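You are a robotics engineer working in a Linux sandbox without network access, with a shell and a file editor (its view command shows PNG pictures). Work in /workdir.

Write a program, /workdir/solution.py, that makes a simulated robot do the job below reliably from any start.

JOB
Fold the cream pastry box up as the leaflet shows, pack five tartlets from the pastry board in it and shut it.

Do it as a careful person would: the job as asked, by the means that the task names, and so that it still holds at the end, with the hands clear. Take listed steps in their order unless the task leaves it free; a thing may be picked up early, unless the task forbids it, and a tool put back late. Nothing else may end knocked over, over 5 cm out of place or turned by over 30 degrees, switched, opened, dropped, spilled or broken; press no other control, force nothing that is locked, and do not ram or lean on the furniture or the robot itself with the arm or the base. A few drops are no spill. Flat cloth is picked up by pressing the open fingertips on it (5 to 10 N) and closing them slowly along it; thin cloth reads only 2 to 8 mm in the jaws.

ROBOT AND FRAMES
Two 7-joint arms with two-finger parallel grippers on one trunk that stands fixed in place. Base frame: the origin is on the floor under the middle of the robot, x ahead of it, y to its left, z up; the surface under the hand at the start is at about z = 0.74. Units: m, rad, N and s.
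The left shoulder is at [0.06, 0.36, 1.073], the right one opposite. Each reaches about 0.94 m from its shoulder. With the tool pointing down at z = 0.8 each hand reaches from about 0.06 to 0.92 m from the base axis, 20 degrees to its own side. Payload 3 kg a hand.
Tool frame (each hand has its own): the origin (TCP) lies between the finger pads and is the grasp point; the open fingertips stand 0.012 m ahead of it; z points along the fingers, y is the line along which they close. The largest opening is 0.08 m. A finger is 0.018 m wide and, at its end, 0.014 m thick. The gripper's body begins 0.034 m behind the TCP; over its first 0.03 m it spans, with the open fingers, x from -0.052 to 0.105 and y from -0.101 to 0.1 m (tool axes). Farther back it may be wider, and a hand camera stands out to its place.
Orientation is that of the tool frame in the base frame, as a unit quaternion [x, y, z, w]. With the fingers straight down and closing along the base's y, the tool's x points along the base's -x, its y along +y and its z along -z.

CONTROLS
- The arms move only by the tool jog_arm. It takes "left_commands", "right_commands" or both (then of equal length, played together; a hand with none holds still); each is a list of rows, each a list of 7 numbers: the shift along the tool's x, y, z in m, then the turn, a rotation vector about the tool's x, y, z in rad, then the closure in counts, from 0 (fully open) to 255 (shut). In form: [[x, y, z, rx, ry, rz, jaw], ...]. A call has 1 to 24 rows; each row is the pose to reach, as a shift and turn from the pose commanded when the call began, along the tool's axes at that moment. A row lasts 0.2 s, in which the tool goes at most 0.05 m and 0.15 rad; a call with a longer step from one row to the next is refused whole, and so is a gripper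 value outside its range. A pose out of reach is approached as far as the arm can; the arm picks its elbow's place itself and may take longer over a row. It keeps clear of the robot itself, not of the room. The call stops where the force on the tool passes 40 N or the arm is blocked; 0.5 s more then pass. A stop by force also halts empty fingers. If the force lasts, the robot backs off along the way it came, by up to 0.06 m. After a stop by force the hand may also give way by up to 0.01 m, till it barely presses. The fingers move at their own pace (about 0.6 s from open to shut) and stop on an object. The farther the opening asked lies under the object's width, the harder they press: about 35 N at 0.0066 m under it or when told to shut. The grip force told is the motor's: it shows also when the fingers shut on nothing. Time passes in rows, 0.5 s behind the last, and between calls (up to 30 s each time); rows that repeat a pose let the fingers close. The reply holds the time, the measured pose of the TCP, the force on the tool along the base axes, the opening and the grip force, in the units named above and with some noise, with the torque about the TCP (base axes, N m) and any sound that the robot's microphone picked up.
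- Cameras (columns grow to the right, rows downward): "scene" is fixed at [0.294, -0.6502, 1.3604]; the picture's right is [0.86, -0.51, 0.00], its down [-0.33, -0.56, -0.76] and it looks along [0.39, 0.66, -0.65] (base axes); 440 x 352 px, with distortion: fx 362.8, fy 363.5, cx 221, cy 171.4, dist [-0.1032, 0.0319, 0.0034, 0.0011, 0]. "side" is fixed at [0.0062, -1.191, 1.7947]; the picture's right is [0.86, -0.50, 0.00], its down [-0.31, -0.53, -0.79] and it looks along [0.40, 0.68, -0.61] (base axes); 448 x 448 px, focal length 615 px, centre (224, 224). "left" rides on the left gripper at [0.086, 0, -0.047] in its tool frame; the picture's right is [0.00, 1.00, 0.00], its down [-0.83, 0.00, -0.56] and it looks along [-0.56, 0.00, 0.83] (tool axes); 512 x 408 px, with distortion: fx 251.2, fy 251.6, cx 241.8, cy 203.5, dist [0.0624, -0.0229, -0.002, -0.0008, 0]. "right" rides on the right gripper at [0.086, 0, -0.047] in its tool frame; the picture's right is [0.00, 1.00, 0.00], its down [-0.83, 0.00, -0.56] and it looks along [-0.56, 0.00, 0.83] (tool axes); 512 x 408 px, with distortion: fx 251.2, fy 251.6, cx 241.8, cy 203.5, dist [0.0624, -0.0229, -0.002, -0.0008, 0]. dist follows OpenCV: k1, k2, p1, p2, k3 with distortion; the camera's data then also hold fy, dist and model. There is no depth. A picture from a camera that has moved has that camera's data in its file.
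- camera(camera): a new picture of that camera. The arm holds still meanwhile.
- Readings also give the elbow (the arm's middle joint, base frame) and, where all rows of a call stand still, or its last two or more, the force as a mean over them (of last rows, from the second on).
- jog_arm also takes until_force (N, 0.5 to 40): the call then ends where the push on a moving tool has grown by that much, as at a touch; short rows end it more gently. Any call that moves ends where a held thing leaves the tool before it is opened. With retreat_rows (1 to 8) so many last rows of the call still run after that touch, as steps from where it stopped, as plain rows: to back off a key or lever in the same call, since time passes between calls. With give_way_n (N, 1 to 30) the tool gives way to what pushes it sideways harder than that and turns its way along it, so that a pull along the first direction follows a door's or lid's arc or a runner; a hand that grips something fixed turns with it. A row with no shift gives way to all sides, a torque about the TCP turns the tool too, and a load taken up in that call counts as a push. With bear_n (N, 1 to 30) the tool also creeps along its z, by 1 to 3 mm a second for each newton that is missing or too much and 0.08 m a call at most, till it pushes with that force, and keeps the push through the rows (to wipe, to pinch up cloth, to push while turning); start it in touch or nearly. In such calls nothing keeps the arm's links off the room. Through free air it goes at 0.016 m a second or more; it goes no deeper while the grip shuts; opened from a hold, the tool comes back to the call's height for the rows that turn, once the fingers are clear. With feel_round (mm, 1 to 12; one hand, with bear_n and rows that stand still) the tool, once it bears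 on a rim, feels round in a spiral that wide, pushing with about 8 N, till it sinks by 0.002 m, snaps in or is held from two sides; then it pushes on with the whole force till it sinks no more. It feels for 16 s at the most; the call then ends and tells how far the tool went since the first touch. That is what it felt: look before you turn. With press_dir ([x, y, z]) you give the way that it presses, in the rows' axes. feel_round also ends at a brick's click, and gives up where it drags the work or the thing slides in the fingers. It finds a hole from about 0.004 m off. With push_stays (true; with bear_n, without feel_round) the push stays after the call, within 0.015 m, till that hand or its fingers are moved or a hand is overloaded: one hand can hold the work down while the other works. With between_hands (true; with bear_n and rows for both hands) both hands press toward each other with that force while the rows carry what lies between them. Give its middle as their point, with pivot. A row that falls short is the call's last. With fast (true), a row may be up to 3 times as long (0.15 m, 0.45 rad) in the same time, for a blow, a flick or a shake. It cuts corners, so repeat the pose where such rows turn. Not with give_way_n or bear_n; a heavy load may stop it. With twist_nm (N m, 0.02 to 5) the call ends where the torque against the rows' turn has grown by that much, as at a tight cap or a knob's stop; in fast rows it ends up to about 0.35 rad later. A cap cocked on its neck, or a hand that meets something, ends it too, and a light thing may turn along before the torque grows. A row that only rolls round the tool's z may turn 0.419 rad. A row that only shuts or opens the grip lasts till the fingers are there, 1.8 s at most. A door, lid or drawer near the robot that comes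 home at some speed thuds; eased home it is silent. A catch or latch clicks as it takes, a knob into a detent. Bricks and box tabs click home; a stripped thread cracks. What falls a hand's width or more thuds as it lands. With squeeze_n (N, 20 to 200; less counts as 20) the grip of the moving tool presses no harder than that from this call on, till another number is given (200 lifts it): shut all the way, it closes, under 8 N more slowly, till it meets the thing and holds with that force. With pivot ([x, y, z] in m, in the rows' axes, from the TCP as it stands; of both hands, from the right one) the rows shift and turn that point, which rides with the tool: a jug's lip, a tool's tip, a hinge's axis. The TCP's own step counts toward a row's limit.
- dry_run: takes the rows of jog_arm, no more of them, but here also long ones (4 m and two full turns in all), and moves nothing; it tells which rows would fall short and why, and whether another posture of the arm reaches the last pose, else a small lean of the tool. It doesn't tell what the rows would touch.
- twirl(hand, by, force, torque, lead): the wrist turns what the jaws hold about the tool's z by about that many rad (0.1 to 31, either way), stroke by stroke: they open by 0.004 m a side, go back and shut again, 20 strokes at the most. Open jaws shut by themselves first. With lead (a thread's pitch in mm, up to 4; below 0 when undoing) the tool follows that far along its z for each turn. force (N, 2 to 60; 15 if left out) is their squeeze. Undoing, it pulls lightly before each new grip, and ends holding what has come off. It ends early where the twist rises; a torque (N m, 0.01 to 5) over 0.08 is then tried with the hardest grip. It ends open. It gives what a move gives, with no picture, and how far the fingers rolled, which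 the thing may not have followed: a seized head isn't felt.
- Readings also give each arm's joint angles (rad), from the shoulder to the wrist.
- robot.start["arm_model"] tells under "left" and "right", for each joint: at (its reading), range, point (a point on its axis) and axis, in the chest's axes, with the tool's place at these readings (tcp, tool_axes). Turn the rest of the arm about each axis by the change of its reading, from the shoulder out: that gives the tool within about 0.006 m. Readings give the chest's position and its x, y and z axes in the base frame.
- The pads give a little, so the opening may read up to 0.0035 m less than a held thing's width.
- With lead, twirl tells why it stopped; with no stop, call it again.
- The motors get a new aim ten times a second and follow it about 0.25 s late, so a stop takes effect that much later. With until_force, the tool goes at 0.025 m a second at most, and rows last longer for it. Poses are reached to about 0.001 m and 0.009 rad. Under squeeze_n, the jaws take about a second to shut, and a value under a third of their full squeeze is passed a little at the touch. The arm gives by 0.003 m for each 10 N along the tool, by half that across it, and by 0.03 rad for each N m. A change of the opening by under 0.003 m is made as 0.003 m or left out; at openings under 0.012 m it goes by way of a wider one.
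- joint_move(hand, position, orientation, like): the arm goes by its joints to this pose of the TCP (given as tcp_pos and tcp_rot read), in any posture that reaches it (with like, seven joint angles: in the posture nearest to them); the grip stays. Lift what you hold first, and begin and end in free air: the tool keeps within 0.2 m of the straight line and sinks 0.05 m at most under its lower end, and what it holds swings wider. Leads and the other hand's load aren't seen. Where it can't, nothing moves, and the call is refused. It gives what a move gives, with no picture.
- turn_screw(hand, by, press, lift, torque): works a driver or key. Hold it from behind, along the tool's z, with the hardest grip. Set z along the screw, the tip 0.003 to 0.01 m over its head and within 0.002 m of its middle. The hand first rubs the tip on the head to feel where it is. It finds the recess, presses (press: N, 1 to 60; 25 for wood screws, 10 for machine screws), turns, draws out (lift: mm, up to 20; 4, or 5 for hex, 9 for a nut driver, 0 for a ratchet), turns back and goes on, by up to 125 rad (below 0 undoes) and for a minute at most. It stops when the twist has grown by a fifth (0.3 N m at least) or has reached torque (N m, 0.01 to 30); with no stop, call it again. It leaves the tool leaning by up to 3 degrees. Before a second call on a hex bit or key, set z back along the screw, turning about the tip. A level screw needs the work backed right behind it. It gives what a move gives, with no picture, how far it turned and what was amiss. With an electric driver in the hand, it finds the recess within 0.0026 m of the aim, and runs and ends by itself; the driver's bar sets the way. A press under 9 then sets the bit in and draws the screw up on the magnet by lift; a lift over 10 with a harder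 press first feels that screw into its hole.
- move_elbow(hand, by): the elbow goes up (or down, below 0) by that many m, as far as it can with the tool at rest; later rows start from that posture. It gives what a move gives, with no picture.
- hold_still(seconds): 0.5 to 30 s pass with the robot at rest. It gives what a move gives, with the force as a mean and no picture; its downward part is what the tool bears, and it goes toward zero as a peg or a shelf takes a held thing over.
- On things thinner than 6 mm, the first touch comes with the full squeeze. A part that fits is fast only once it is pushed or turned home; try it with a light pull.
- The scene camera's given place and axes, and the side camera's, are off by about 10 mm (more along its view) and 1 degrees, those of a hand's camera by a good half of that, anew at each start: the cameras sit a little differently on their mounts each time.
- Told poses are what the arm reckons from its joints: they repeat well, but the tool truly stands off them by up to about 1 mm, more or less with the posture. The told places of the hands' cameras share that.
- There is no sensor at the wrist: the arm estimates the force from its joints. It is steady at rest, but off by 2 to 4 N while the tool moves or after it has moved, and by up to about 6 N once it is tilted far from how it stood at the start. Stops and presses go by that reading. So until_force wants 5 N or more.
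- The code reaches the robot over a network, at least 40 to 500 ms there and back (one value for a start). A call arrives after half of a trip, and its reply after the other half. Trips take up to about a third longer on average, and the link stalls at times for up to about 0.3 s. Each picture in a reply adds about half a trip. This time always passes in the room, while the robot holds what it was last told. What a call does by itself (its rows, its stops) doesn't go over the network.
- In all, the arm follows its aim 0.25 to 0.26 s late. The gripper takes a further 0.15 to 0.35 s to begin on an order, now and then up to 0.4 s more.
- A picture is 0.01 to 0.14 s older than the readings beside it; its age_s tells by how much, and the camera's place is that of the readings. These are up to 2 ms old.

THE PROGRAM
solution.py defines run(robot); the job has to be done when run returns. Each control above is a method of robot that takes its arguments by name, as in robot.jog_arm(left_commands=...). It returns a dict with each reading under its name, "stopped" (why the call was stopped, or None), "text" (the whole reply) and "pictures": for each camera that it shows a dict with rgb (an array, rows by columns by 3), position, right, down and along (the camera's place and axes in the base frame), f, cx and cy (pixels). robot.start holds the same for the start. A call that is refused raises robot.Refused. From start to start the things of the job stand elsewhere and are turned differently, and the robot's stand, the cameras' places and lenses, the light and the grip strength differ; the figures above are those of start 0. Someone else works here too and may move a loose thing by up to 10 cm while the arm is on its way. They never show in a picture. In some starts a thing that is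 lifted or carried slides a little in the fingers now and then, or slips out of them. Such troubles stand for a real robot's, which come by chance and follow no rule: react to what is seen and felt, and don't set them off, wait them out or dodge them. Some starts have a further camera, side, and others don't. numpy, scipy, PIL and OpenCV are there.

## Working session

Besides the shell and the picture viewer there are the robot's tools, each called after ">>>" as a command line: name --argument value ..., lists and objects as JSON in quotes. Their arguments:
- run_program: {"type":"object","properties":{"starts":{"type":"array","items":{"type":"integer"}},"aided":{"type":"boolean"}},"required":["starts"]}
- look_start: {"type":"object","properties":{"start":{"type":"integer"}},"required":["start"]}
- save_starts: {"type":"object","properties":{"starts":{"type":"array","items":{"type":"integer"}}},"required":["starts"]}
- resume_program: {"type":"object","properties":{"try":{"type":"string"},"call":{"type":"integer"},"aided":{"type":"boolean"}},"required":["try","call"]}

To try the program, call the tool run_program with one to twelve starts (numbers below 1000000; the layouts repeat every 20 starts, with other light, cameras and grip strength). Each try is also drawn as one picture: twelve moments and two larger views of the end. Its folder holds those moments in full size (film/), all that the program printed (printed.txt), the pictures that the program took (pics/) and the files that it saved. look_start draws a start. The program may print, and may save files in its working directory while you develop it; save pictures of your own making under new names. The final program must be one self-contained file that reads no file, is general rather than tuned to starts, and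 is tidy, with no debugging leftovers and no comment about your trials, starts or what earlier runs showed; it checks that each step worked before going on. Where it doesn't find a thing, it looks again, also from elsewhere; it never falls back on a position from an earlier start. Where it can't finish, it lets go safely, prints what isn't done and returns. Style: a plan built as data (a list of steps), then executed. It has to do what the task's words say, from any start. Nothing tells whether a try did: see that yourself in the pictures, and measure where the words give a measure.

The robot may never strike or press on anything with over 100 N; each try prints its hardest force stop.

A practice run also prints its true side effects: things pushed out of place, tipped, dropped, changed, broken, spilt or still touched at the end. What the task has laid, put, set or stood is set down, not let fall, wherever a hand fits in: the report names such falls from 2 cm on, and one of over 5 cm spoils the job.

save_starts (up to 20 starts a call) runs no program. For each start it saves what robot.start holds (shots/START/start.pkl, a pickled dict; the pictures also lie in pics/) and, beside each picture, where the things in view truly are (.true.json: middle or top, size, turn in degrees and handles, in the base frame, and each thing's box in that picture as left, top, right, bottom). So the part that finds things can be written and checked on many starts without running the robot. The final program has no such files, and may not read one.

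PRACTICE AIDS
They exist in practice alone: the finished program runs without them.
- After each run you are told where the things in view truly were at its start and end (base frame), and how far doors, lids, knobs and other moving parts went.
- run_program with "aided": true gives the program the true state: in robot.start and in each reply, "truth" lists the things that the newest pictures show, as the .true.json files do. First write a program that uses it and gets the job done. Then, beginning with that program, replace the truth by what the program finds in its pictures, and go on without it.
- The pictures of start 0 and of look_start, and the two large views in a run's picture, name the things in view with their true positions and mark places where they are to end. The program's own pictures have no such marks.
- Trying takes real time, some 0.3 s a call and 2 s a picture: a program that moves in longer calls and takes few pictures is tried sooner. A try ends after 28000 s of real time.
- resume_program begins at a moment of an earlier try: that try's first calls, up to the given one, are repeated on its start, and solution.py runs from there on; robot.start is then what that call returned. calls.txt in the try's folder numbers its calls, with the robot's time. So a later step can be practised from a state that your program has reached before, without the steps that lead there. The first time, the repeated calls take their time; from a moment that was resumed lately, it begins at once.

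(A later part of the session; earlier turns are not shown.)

>>> run_program --starts '[0]' --aided true

```text
start 0: the program ran to its end; ended at 15 s after 16 calls; force stops 0; side effects: none; picture: runs/002_start0/film.png
truly, at the start (base frame, m): cream pastry box middle [0.665, -0.058, 0.741], turned 169.0 degrees; tartlet middle [0.637, 0.191, 0.761], turned -83.0 degrees; cream pastry box inside top [0.665, -0.059, 0.743], turned 169.0 degrees; tartlet middle [0.717, 0.164, 0.761], turned -58.0 degrees; tartlet middle [0.557, 0.217, 0.761], turned -108.0 degrees; tartlet middle [0.702, 0.253, 0.761], turned -8.0 degrees; tartlet middle [0.622, 0.28, 0.761], turned -33.0 degrees; cream pastry box back wall middle [0.646, -0.154, 0.741], turned to -0.0 degrees (shut 90.0, open 0.0); cream pastry box right back ear middle [0.528, -0.131, 0.741], turned to 0.0 degrees (shut 90.0, open 0.0); cream pastry box right lid wing middle [0.52, -0.228, 0.741], turned to 0.0 degrees (shut 90.0, open 0.0); cream pastry box lid middle [0.629, -0.246, 0.741], turned to 0.0 degrees (shut 90.0, open 0.0); cream pastry box right side middle [0.546, -0.035, 0.741], turned to 0.0 degrees (shut 90.0, open 0.0); cream pastry box lid flap middle [0.612, -0.333, 0.741], turned to 0.0 degrees (shut 90.0, open 0.0); cream pastry box left back ear middle [0.765, -0.176, 0.741], turned to 0.0 degrees (shut 90.0, open 0.0); cream pastry box left lid wing middle [0.736, -0.269, 0.741], turned to 0.0 degrees (shut 90.0, open 0.0); cream pastry box left side middle [0.783, -0.081, 0.741], turned to 0.0 degrees (shut 90.0, open 0.0)
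truly, at the end (base frame, m): cream pastry box middle [0.665, -0.058, 0.741], turned 169.0 degrees; tartlet middle [0.637, 0.191, 0.761], turned -83.0 degrees; cream pastry box inside top [0.665, -0.059, 0.743], turned 169.0 degrees; tartlet middle [0.717, 0.164, 0.761], turned -58.0 degrees; tartlet middle [0.557, 0.217, 0.761], turned -108.0 degrees; tartlet middle [0.702, 0.253, 0.761], turned -8.0 degrees; tartlet middle [0.622, 0.28, 0.761], turned -33.0 degrees; cream pastry box lid flap middle [0.612, -0.333, 0.741], turned to 0.0 degrees (shut 90.0, open 0.0); cream pastry box lid middle [0.629, -0.246, 0.741], turned to 0.0 degrees (shut 90.0, open 0.0); cream pastry box left lid wing middle [0.736, -0.269, 0.741], turned to 0.0 degrees (shut 90.0, open 0.0); cream pastry box back wall middle [0.646, -0.154, 0.741], turned to -0.0 degrees (shut 90.0, open 0.0); cream pastry box right lid wing middle [0.52, -0.228, 0.741], turned to 0.0 degrees (shut 90.0, open 0.0); cream pastry box left back ear middle [0.765, -0.176, 0.741], turned to 0.0 degrees (shut 90.0, open 0.0); cream pastry box right back ear middle [0.528, -0.131, 0.741], turned to 0.0 degrees (shut 90.0, open 0.0); cream pastry box left side middle [0.783, -0.081, 0.741], turned to 0.0 degrees (shut 90.0, open 0.0); leaflet middle [0.965, -0.175, 0.873], turned -100.0 degrees
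truly, parts that move: cream pastry box back wall turns from 90 (shut) to 0 (open) degrees: -0 at the start, -0 to -0 on the way, -0 at the end; cream pastry box right back ear turns from 90 (shut) to 0 (open) degrees: 0 at the start, 0 to 0 on the way, 0 at the end; cream pastry box right lid wing turns from 90 (shut) to 0 (open) degrees: 0 at the start, 0 to 0 on the way, 0 at the end; cream pastry box lid turns from 90 (shut) to 0 (open) degrees: 0 at the start, 0 to 0 on the way, 0 at the end; cream pastry box right side turns from 90 (shut) to 0 (open) degrees: 0 at the start, 0 to 0 on the way, 0 at the end; cream pastry box lid flap turns from 90 (shut) to 0 (open) degrees: 0 at the start, 0 to 0 on the way, 0 at the end; cream pastry box left back ear turns from 90 (shut) to 0 (open) degrees: 0 at the start, 0 to 0 on the way, 0 at the end; cream pastry box left lid wing turns from 90 (shut) to 0 (open) degrees: 0 at the start, 0 to 0 on the way, 0 at the end
"tilt": 0, "foot_top_z": [0.752, 0.77]}, {"name": "tartlet", "centre": [0.622, 0.28, 0.761], "size": [0.05, 0.05, 0.018], "yaw": -33.0, "tilt": 0, "foot_top_z": [0.752, 0.77]}, {"name": "leaflet", "centre": [0.965, -0.175, 0.873], "size": [0.42, 0.193, 0.265], "yaw": -100.0, "tilt": 0, "foot_top_z": [0.74, 1.005]}, {"name": "cream pastry box left side", "centre": [0.783, -0.081, 0.741], "moves": "turns", "axis": [-0.19, -0.98, 0.0], "pivot": [0.76, -0.076, 0.741], "now": 0.0, "shut_open": [90.0, 0.0]}, {"name": "cream pastry box left back ear", "centre": [0.765, -0.176, 0.741], "handles": [[0.751, -0.195, 0.741]], "moves": "turns", "axis": [-0.98, 0.19, 0.0], "pivot": [0.771, -0.15, 0.741], "now": 0.0, "shut_open": [90.0, 0.0]}, {"name": "cream pastry box left front ear", "centre": [0.802, 0.018, 0.741], "handles":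 [[0.797, 0.042, 0.741]], "moves": "turns", "axis": [0.98, -0.19, 0.0], "pivot": [0.797, -0.011, 0.741], "now": -0.0, "shut_open": [90.0, 0.0]}, {"name": "cream pastry box back wall", "centre": [0.646, -0.154, 0.741], "moves": "turns", "axis": [-0.98, 0.19, 0.0], "pivot": [0.651, -0.131, 0.741], "now": -0.0, "shut_open": [90.0, 0.0]}, {"name": "cream pastry box left lid wing", "centre": [0.736, -0.269, 0.741], "handles": [[0.748, -0.283, 0.741]], "moves": "turns", "axis": [-0.19, -0.98, 0.0], "pivot": [0.719, -0.263, 0.741], "now": 0.0, "shut_open": [90.0, 0.0]}, {"name": "pastry board", "centre": [0.65, 0.229, 0.746], "size": [0.16, 0.25, 0.012], "yaw": -108.0, "tilt": 0, "foot_top_z": [0.74, 0.752]}, {"name": "cream pastry box front wall", "centre": [0.683, 0.039, 0.741], "moves": "turns", "axis": [0.98, -0.19, 0.0], "pivot": [0.679, 0.015, 0.741], "now": -0.0, "shut_open": [90.0, 0.0]}, {"name": "cream pastry box lid", "centre": [0.629, -0.246, 0.741], "moves": "turns", "axis": [-0.98, 0.19, 0.0], "pivot": [0.642, -0.178, 0.741], "now": 0.0, "shut_open": [90.0, 0.0]}]
right -> [ 0.8769 -0.04    1.0453] got [0.8534, -0.0623, 1.0525] F [0.0, 0.9, 1.0]
right -> [ 0.8769 -0.18    1.0453] got [0.8534, -0.2016, 1.0529] F [-0.5, 1.1, 0.0]
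right -> [ 0.8319 -0.18    0.9553] got [0.8055, -0.2022, 0.9642] F [-0.6, 0.2, -0.6]
right -> [ 0.8319 -0.04    0.9553] got [0.8056, -0.0627, 0.9646] F [0.6, 1.6, 0.1]
right -> [ 0.7048 -0.1     1.0129] got [0.6913, -0.1167, 1.0206] F [-0.2, -0.5, 1.9]
right -> [0.7048 0.     0.8629] got [0.6902, -0.0909, 0.9787] F [-0.6, -0.3, 1.4]
right -> [ 0.6748 -0.22    0.8629] got [0.6603, -0.3117, 0.979] F [-2.1, -0.2, 1.8]
```

```bash
cd /workdir; ls runs/002_start0 runs/002_start0/*/; cat runs/002_start0/calls.txt; cut -c1-600 runs/002_start0/printed.txt
```

```text
runs/002_start0:
calls.txt
film
film.png
pics
printed.txt
solution.py

runs/002_start0/film/:
00_0s.png
01_0s.png
02_6s.png
03_6s.png
04_6s.png
05_6s.png
06_11s.png
07_11s.png
08_11s.png
09_11s.png
10_15s.png
11_15s.png

runs/002_start0/pics/:
000_left.json
000_left.png
000_right.json
000_right.png
000_scene.json
000_scene.png
000_side.json
000_side.png
002_right.json
002_right.png
004_right.json
004_right.png
007_right.json
007_right.png
009_right.json
009_right.png
011_right.json
011_right.png
014_right.json
014_right.png
016_right.json
016_right.png
018_right.json
018_right.png
1 1.9 s jog_arm
2 2.0 s camera
3 3.8 s jog_arm
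4 3.9 s camera
5 5.6 s jog_arm
6 5.8 s camera
7 7.0 s jog_arm
8 7.2 s camera
9 8.7 s jog_arm
10 8.8 s camera
11 11.0 s jog_arm
12 11.2 s camera
13 12.4 s jog_arm
14 12.5 s camera
15 14.6 s jog_arm
16 14.8 s camera
[{"name": "cream pastry box", "centre": [0.665, -0.058, 0.741], "size": [0.193, 0.148, 0.003], "yaw": 169.0, "tilt": 0, "foot_top_z": [0.74, 0.743]}, {"name": "tartlet", "centre": [0.637, 0.191, 0.761], "size": [0.05, 0.05, 0.018], "yaw": -83.0, "tilt": 0, "foot_top_z": [0.752, 0.77]}, {"name": "cream pastry box inside", "top": [0.665, -0.059, 0.743], "size": [0.166, 0.111], "yaw": 169.0}, {"name": "tartlet", "centre": [0.717, 0.164, 0.761], "size": [0.05, 0.05, 0.018], "yaw": -58.0, "tilt": 0, "foot_top_z": [0.752, 0.77]}, {"name": "tartlet", "centre": [0.557, 0.217, 0.761], "size": [0.05, 0.
right -> [ 0.7945 -0.12    1.074 ] got [0.7945, -0.1206, 1.0738] F [-0.3, 0.2, 0.5]
time_s: 1.9
left_tcp_pos: [0.5546, 0.3727, 1.0767]
left_tcp_rot: [0.0, 1.0, 0.001, 0.0]
left_ft_force: [-0.7, 2.3, -0.4]
left_torque: [-0.26, -0.1, -0.04]
left_finger_gap: 0.08
left_gripper_force: 0.0
left_joint angles: [-0.021, -0.161, -0.003, 2.239, -0.002, 1.063, -0.024]
left_elbow: [0.091, 0.361, 1.398]
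right_tcp_pos: [0.7945, -0.1206, 1.0738]
right_tcp_rot: [0.001, 0.993, -0.001, 0.114]
right_ft_force: [-0.3, 0.2, 0.5]
right_torque: [-0.19, -0.05, -0.25]
right_finger_gap: 0.08
right_gripper_force: 0.1
right_joint angles: [0.288, 0.62, 0.061, 1.229, -0.126, 1.082, 0.384]
right_elbow: [0.2991, -0.2839, 1.2831]
right joints allow a turn about the tool's z of: [1.745, -4.189]
chest position: [0.0003, -0.0001, 1.0731]
chest axes: [[1.0, 0.0002, -0.0001], [-0.0002, 1.0, 0.0], [0.0001, 0.0, 1.0]]
dict_keys(['stopped', 'text', 'time_s', 'left_tcp_pos', 'left_tcp_rot', 'left_ft_force', 'left_torque', 'left_finger_gap', 'left_gripper_force', 'left_joint angles', 'left_elbow', 'right_tcp_pos', 'right_tcp_rot', 'right_ft_force', 'right_torque', 'right_finger_gap', 'right_gripper_force', 'right_joint angles', 'right_elbow', "right joints allow a turn about the tool's z of", 'chest position', 'chest axes', 'truth', 'pictures']) dict_keys([])
taken
[{"name": "cream pastry box", "centre": [0.665, -0.058, 0.741], "size": [0.193, 0.148, 0.003], "yaw": 169.0, "tilt": 0, "foot_top_z": [0.74, 0.743]}, {"name": "tartlet", "centre": [0.637, 0.191, 0.761], "size": [0.05, 0.05, 0.018], "yaw": -83.0, "tilt": 0, "foot_top_z": [0.752, 0.77]}, {"name": "cream pastry box inside", "top": [0.665, -0.059, 0.743], "size": [0.166, 0.111], "yaw": 169.0}, {"name": "tartlet", "centre": [0.717, 0.164, 0.761], "size": [0.05, 0.05, 0.018], "yaw": -58.0, "tilt": 0, "foot_top_z": [0.752, 0.77]}, {"name": "tartlet", "centre": [0.557, 0.217, 0.761], "size": [0.05, 0.
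right -> [ 0.8769 -0.04    1.0453] got [0.8534, -0.0623, 1.0525] F [0.0, 0.9, 1.0]
right -> [ 0.8769 -0.18    1.0453] got [0.8534, -0.2016, 1.0529] F [-0.5, 1.1, 0.0]
right -> [ 0.8319 -0.18    0.9553] got [0.8055, -0.2022, 0.9642] F [-0.6, 0.2, -0.6]
right -> [ 0.8319 -0.04    0.9553] got [0.8056, -0.0627, 0.9646] F [0.6, 1.6, 0.1]
right -> [ 0.7048 -0.1     1.0129] got [0.6913, -0.1167, 1.0206] F [-0.2, -0.5, 1.9]
right -> [0.7048 0.     0.8629] got [0.6902, -0.0909, 0.9787] F [-0.6, -0.3, 1.4]
right -> [ 0.6748 -0.22    0.8629] got [0.6603, -0.3117, 0.979] F [-2.1, -0.2, 1.8]
```

```bash
cd /workdir; python3 -c "
from PIL import Image
import numpy as np
f=lambda n:np.array(Image.open(f'runs/002_start0/pics/{n}_right.png').convert('RGB').rotate(180).resize((1024,816),Image.LANCZOS))
Image.fromarray(np.vstack([np.hstack([f('004'),f('007')]),np.hstack([f('011'),f('009')])])).save('tmp/a.png')
Image.fromarray(np.vstack([np.hstack([f('002'),f('014')]),np.hstack([f('016'),f('018')])])).save('tmp/b.png')
"
```

```text
(no output)
```

View /workdir/tmp/a.png

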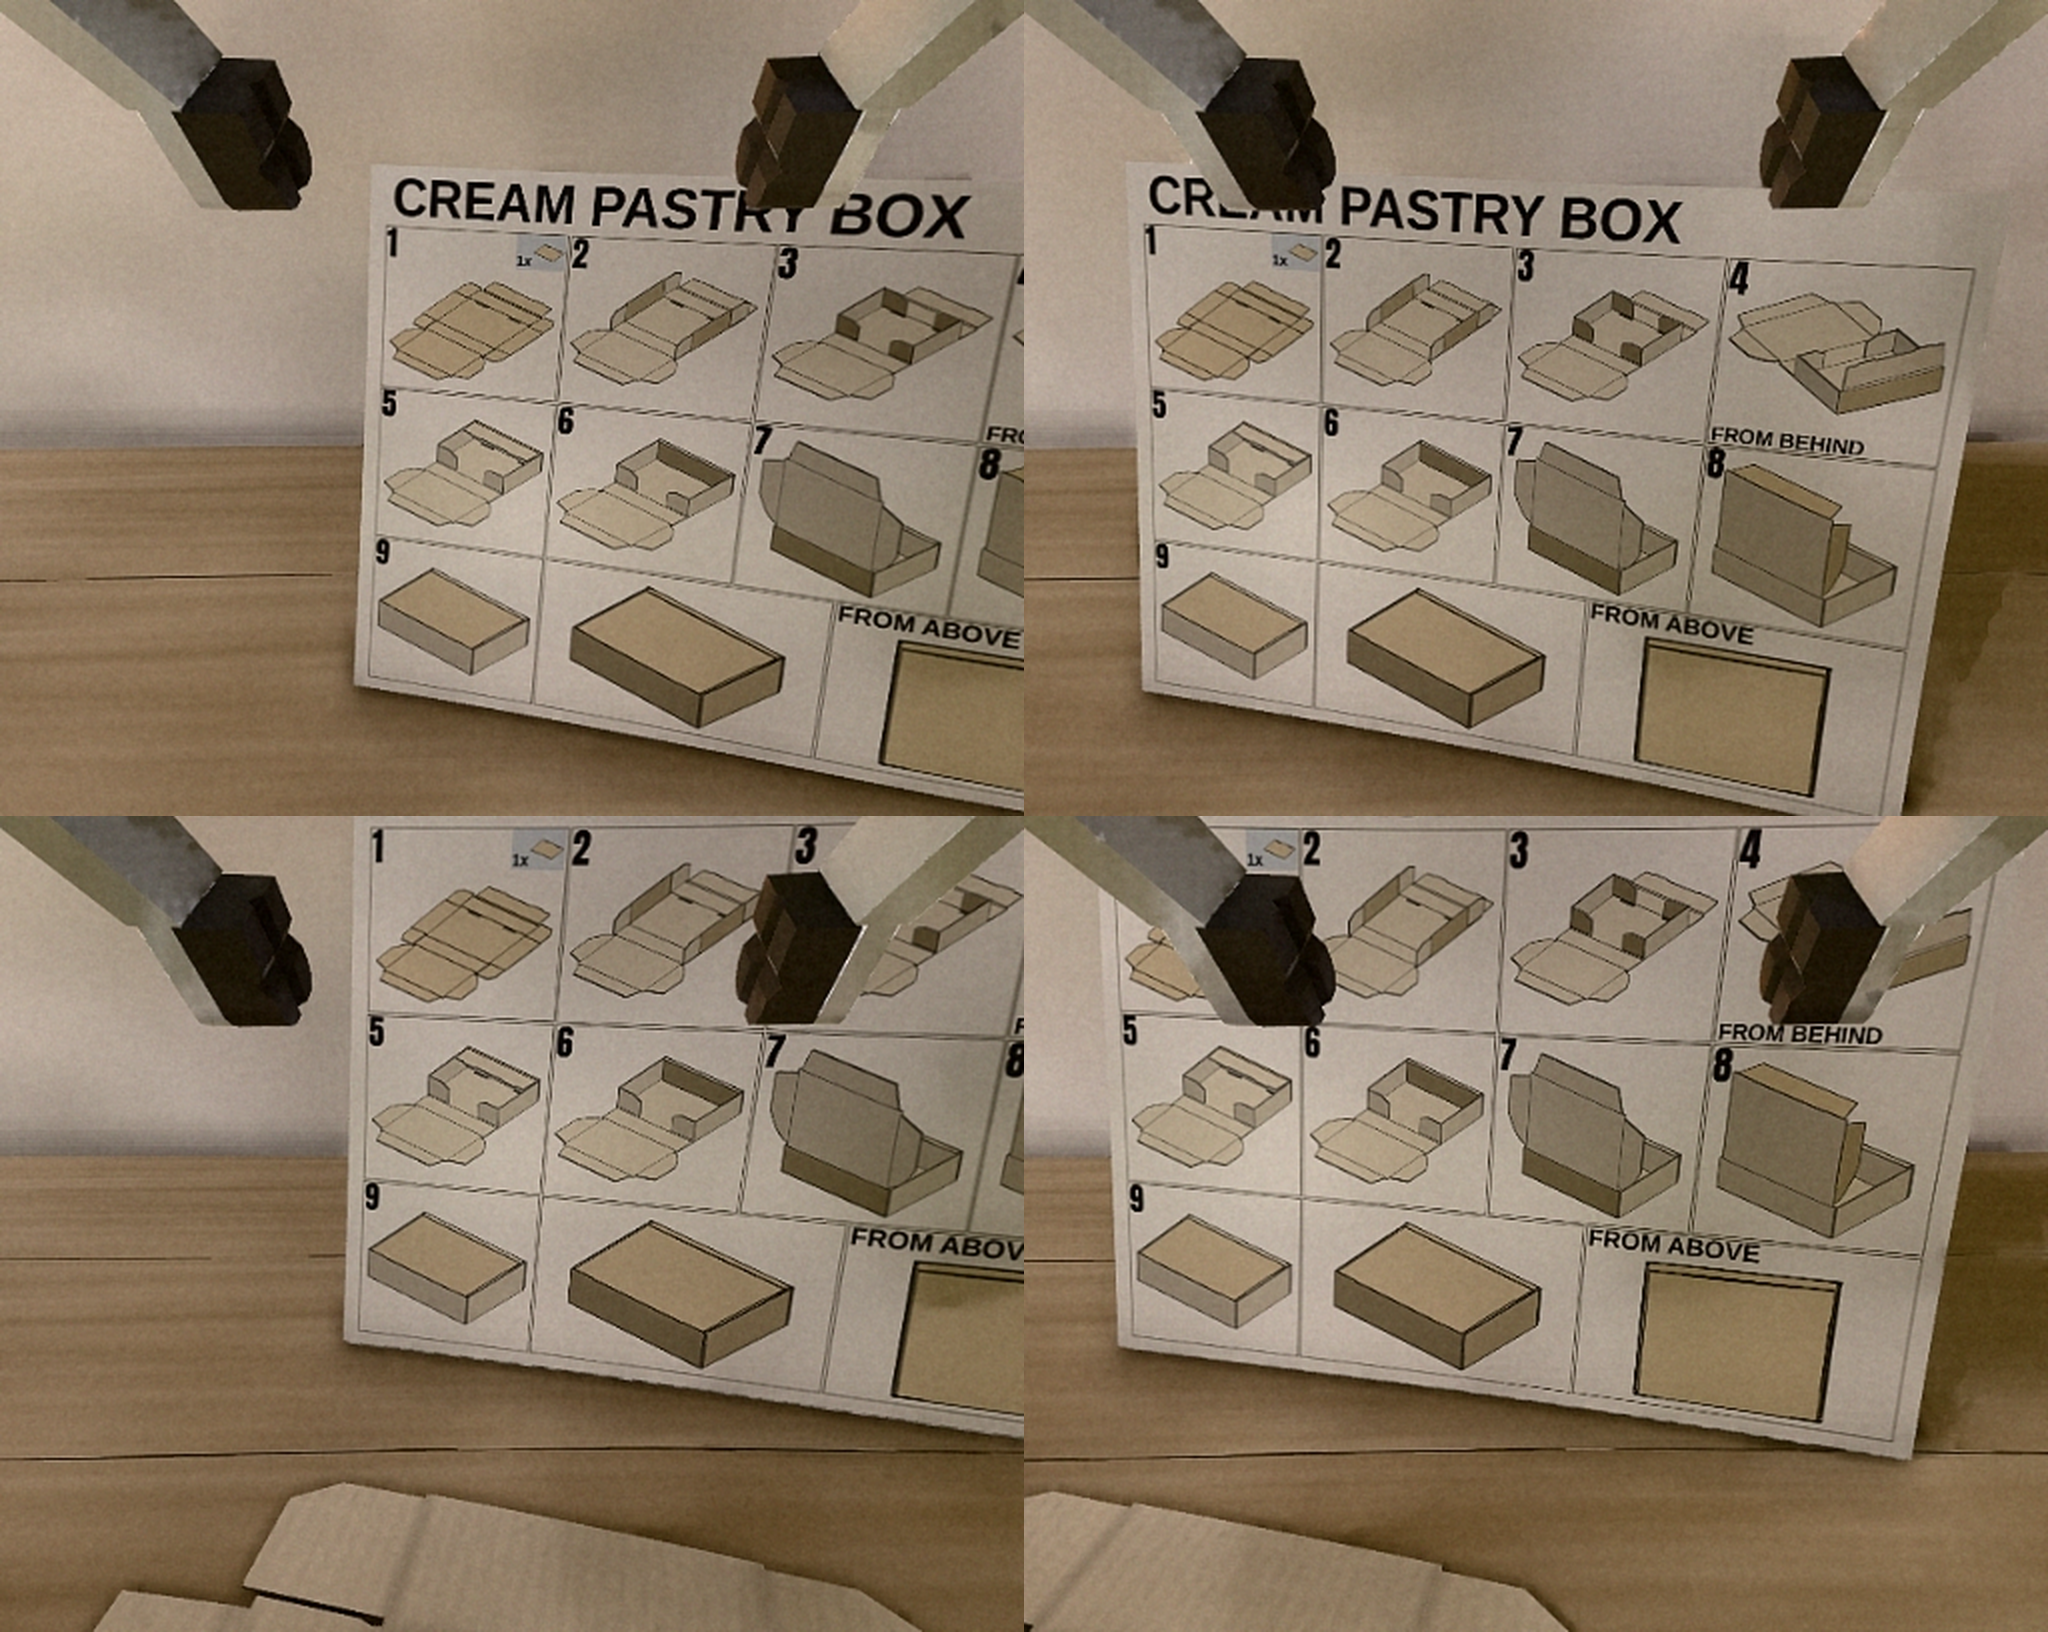

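View /workdir/tmp/b.png

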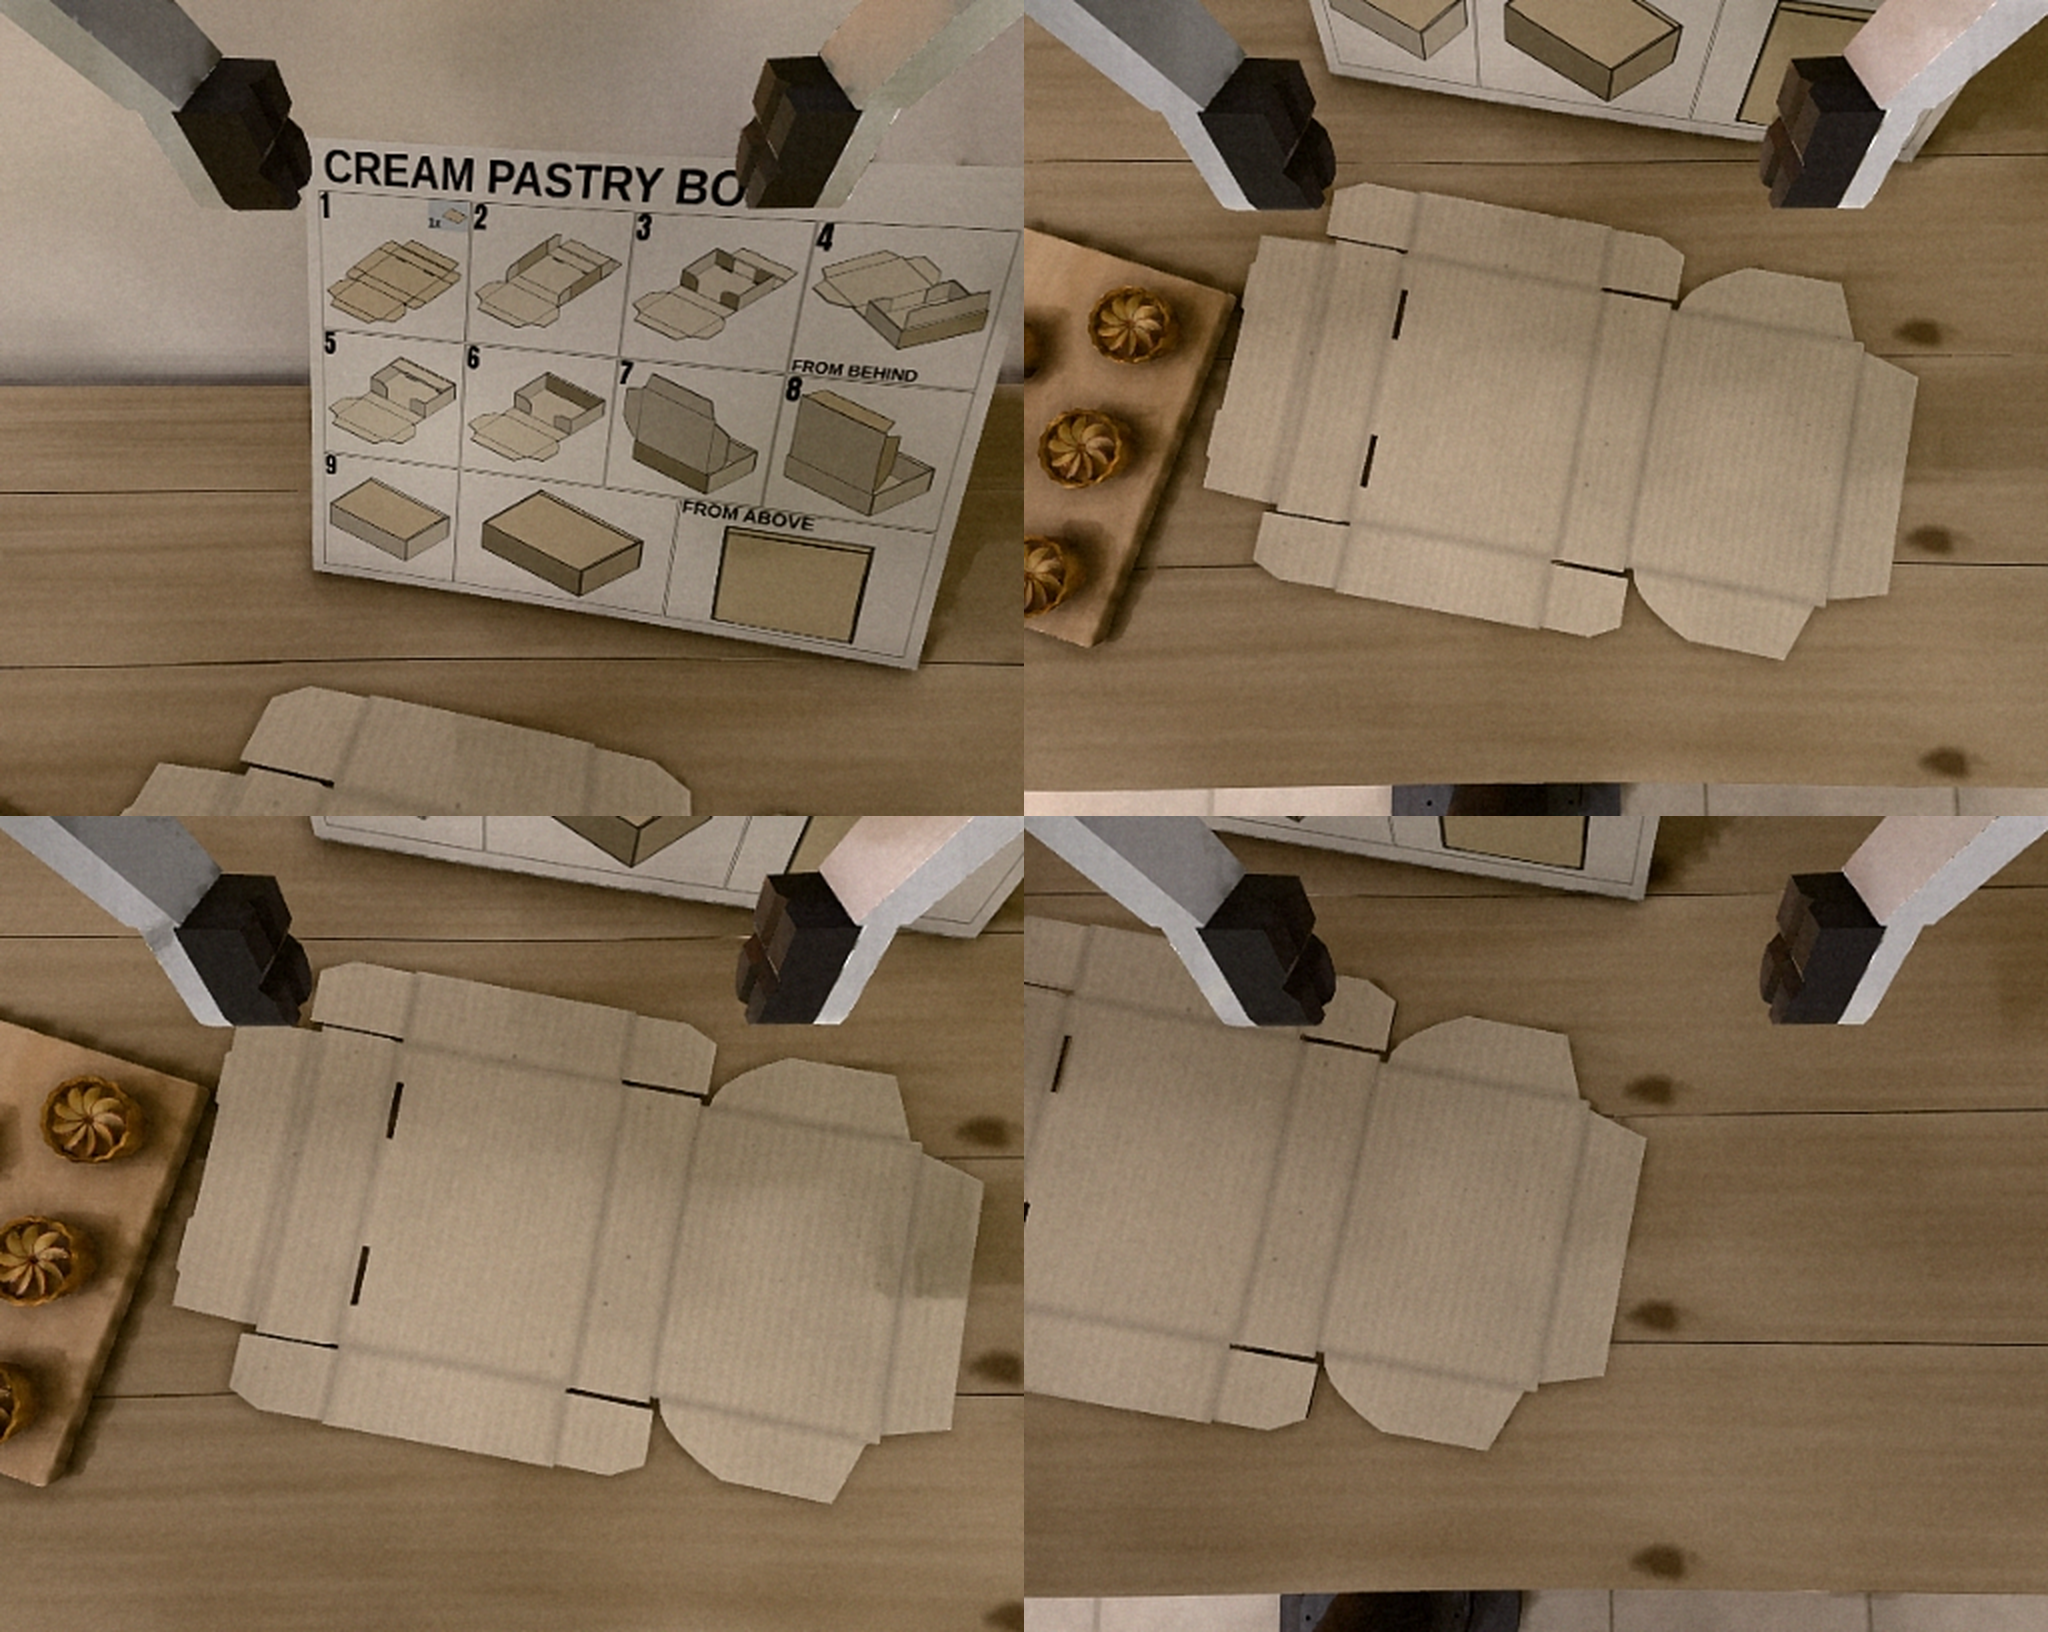

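```bash
cd /workdir; cat > tools.py <<'E'
import json, numpy as np, cv2
from PIL import Image, ImageDraw
def load(path):
    c=json.load(open(path.replace('.png','.json'))); c['rgb']=np.array(Image.open(path).convert('RGB')); return c
def project(c,P):
    P=np.asarray(P,float)-np.array(c['position']); x=P@np.array(c['right']); y=P@np.array(c['down']); z=P@np.array(c['along'])
    x=x/z;y=y/z
    k1,k2,p1,p2,k3=c.get('dist',[0]*5); r=x*x+y*y; g=1+k1*r+k2*r*r+k3*r**3
    u=x*g+2*p1*x*y+p2*(r+2*x*x); v=y*g+p1*(r+2*y*y)+2*p2*x*y
    return np.stack([c['f']*u+c['cx'],c.get('fy',c['f'])*v+c['cy']],-1)
def rect(c,o,ex,ey,xr,yr,res):
    X,Y=np.meshgrid(np.arange(xr[0],xr[1],res),np.arange(yr[1],yr[0],-res))
    P=np.array(o)+X[...,None]*np.array(ex)+Y[...,None]*np.array(ey)
    uv=project(c,P).astype(np.float32)
    return cv2.remap(c['rgb'],uv[...,0],uv[...,1],cv2.INTER_CUBIC)
E
python3 - <<'E'
from tools import *
c=load('runs/002_start0/pics/016_right.png')
y=np.radians(169);ex=[np.cos(y),np.sin(y),0];ey=[-np.sin(y),np.cos(y),0]
im=Image.fromarray(rect(c,[0.665,-0.058,0.743],ey,-np.array(ex),(-0.2,0.32),(-0.16,0.16),0.00033333))
d=ImageDraw.Draw(im)
for x in range(-200,321,20):
    d.line([((x+200)*3,0),((x+200)*3,960)],fill=(0,0,255) if x%100==0 else (120,120,200)); d.text(((x+200)*3+2,2),str(x))
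for x in range(-160,161,20):
    d.line([(0,(160-x)*3),(1560,(160-x)*3)],fill=(0,0,255) if x%100==0 else (120,120,200)); d.text((2,(160-x)*3+2),str(-x))
im.save('tmp/a.png')
E
```

```text
(no output)
```

View /workdir/tmp/a.png

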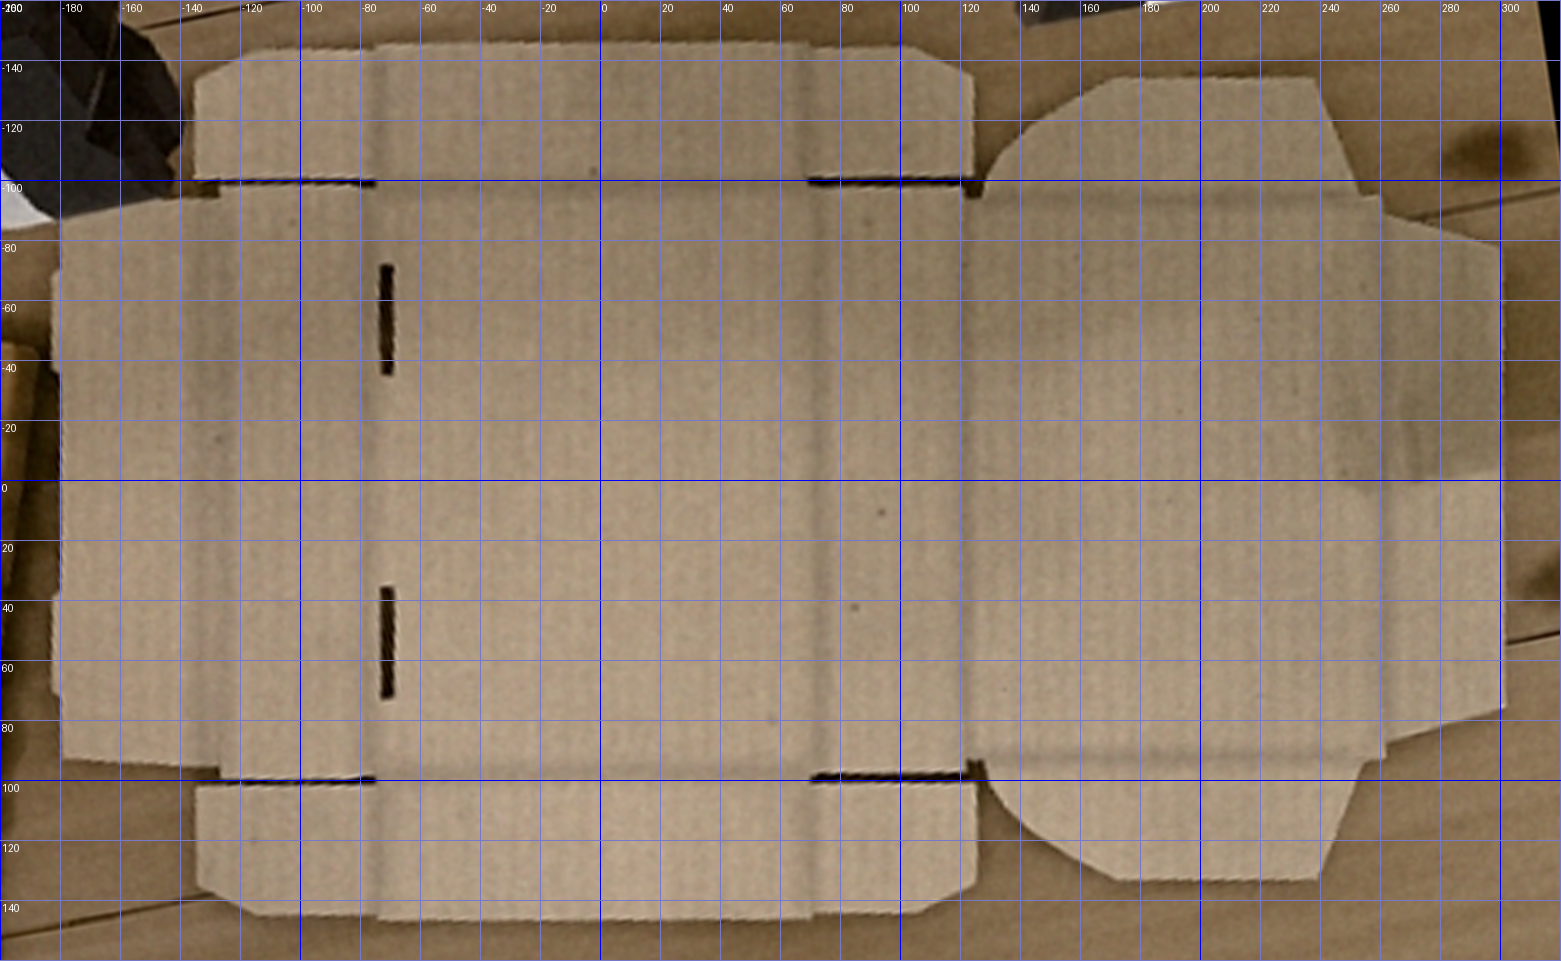

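```bash
cd /workdir; cat > lib0.py <<'E'
import numpy as np, json, time
from scipy.spatial.transform import Rotation as Rot
from PIL import Image
np.set_printoptions(suppress=True,linewidth=160)
HANDS=('left','right')
def unit(v):
    v=np.array(v,float); return v/np.linalg.norm(v)
def frame(z,y=None,x=None):
    z=unit(z)
    if y is not None:
        x=unit(np.cross(y,z))
    else:
        x=np.array(x,float); x=unit(x-z*(x@z))
    return np.column_stack([x,np.cross(z,x),z])
def rz(d): return Rot.from_euler('z',d,degrees=True).as_matrix()
def ry(d): return Rot.from_euler('y',d,degrees=True).as_matrix()
def rx(d): return Rot.from_euler('x',d,degrees=True).as_matrix()
def jawof(gap): return float(np.clip(255*(1-gap/0.08),0,255))
CAMP=np.array([0.086,0,-0.047]); CAMR=np.array([[0,1,0],[-0.828,0,-0.561],[-0.561,0,0.828]]).T
def campose(pos,target,right):
    z=unit(np.array(target)-pos); x=np.array(right,float); x=unit(x-z*(x@z)); C=np.column_stack([x,np.cross(z,x),z])
    R=Rot.from_matrix(C@CAMR.T).as_matrix()
    return np.array(pos)-R@CAMP,R
class Arms:
    def __init__(s,robot):
        s.r=robot; s.last=robot.start; s.p={}; s.R={}; s.jaw={}; s.parts={}; s.n=0
        for h in HANDS:
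            s.sync(h); s.jaw[h]=jawof(robot.start[h+'_finger_gap'])
        s.note(robot.start)
    def note(s,r):
        s.fresh=[]
        for t in r.get('truth') or []:
            n=t['name'].replace('cream pastry box','').strip() or 'box'
            s.parts[n]=t; s.fresh.append(n)
    def angles(s):
        b=s.parts['box']
        sh=lambda n:''.join(w[0] for w in n.split()).upper() if ' ' in n else n
        return f"box {b['centre']} {b['yaw']} t{b['tilt']} "+' '.join(f"{sh(n)}={s.parts[n]['now']:.0f}" for n in sorted(s.fresh) if 'now' in s.parts[n])
    def sync(s,h):
        s.p[h]=np.array(s.last[h+'_tcp_pos']); s.R[h]=Rot.from_quat(s.last[h+'_tcp_rot']).as_matrix()
    def cam(s,c):
        r=s.r.camera(camera=c); s.note(r); return r['pictures'][c]
    def play(s,paths,tag='',**kw):
        """paths: hand -> list of (p,R,jaw)"""
        n=max(len(v) for v in paths.values())
        paths={h:list(v)+[v[-1]]*(n-len(v)) for h,v in paths.items()}
        for k in range(0,n,24):
            args={h+'_commands':[[float(a) for a in (*(s.R[h].T@(q-s.p[h])),*Rot.from_matrix(s.R[h].T@Q).as_rotvec(),j)] for q,Q,j in v[k:k+24]] for h,v in paths.items()}
            s.last=s.r.jog_arm(**args,**kw); s.note(s.last); s.n+=1
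            for h,v in paths.items(): s.p[h],s.R[h],s.jaw[h]=v[k:k+24][-1]
            extra=[l for l in s.last['text'].split('\n') if not l.startswith(('time_s','left_','right_','chest','left joints','right joints'))]
            msg=f"[{s.last['time_s']:.1f}] {tag} "
            for h in paths:
                e=(np.array(s.last[h+'_tcp_pos'])-s.p[h])*1000
                er=np.degrees(Rot.from_matrix(s.R[h].T@Rot.from_quat(s.last[h+'_tcp_rot']).as_matrix()).magnitude())
                msg+=f"{h[0]}:{s.last[h+'_tcp_pos']} e{np.round(e,1)} {er:.1f} F{s.last[h+'_ft_force']} g{s.last[h+'_finger_gap']} "
            print(msg,'|',s.angles() if s.fresh else '',*extra)
            if s.last['stopped'] or any('short' in l or 'reach' in l for l in extra):
                for h in paths: s.sync(h)
                break
        return s.last
    def line(s,h,way,step=0.04,rstep=0.14):
        out=[]; p0,R0,j0=s.p[h],s.R[h],s.jaw[h]
        for w in way:
            p=np.array(w[0],float); R=R0 if len(w)<2 or w[1] is None else w[1]; j=j0 if len(w)<3 else w[2]
            rv=Rot.from_matrix(R0.T@R).as_rotvec()
            n=int(max(1,np.ceil(np.linalg.norm(p-p0)/step),np.ceil(np.linalg.norm(rv)/rstep)))
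            out+=[(p0+(p-p0)*i/n,R0@Rot.from_rotvec(rv*i/n).as_matrix(),j) for i in range(1,n+1)]
            p0,R0,j0=p,R,j
        return out
    def go(s,h,p,R=None,jaw=None,step=0.04,tag='',**kw):
        return s.play({h:s.line(h,[(p,R,s.jaw[h] if jaw is None else jaw)],step)},tag,**kw)
    def via(s,h,way,step=0.04,tag='',**kw):
        return s.play({h:s.line(h,way,step)},tag,**kw)
E
cat lib0.py > solution.py; cat >> solution.py <<'E'
def run(robot):
    A=Arms(robot)
    down=frame([0,0,-1],y=[0,1,0])
    tgt=np.array([0.6,-0.05,0.95])
    A.go('right',tgt,down,255)
    for R in (down,rz(60)@down,rz(90)@down,rz(-90)@down):
        A.go('right',tgt,R,255)
        A.go('left',*campose([0.6,0.22,0.98],[0.6,-0.05,0.98],[-1,0,0]),0)
        A.cam('left')
    A.go('right',tgt,rz(-90)@down,0)
    A.go('right',tgt,rz(-90)@down,0)
    A.cam('left')
    A.go('right',tgt,rz(-90)@down,200)
    A.go('left',*campose([0.6,0.09,0.94],[0.6,-0.05,0.94],[-1,0,0]),0)
    A.cam('left')
    A.go('left',*campose([0.6,0.22,0.94],[0.6,-0.05,0.94],[-1,0,0]),0)
    A.go('right',tgt,down,200)
    A.go('left',*campose([0.6,0.12,0.94],[0.6,-0.05,0.94],[-1,0,0]),0)
    A.cam('left')
    A.go('left',[0.5,0.35,1.05],down)
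    A.go('right',*campose([0.66,-0.10,1.10],[0.66,-0.10,0.74],[0,1,0]))
    A.go('right',*campose([0.66,0.0,0.95],[0.66,0.0,0.74],[0,1,0]))
    print(A.last['text'])
E
```

```text
(no output)
```

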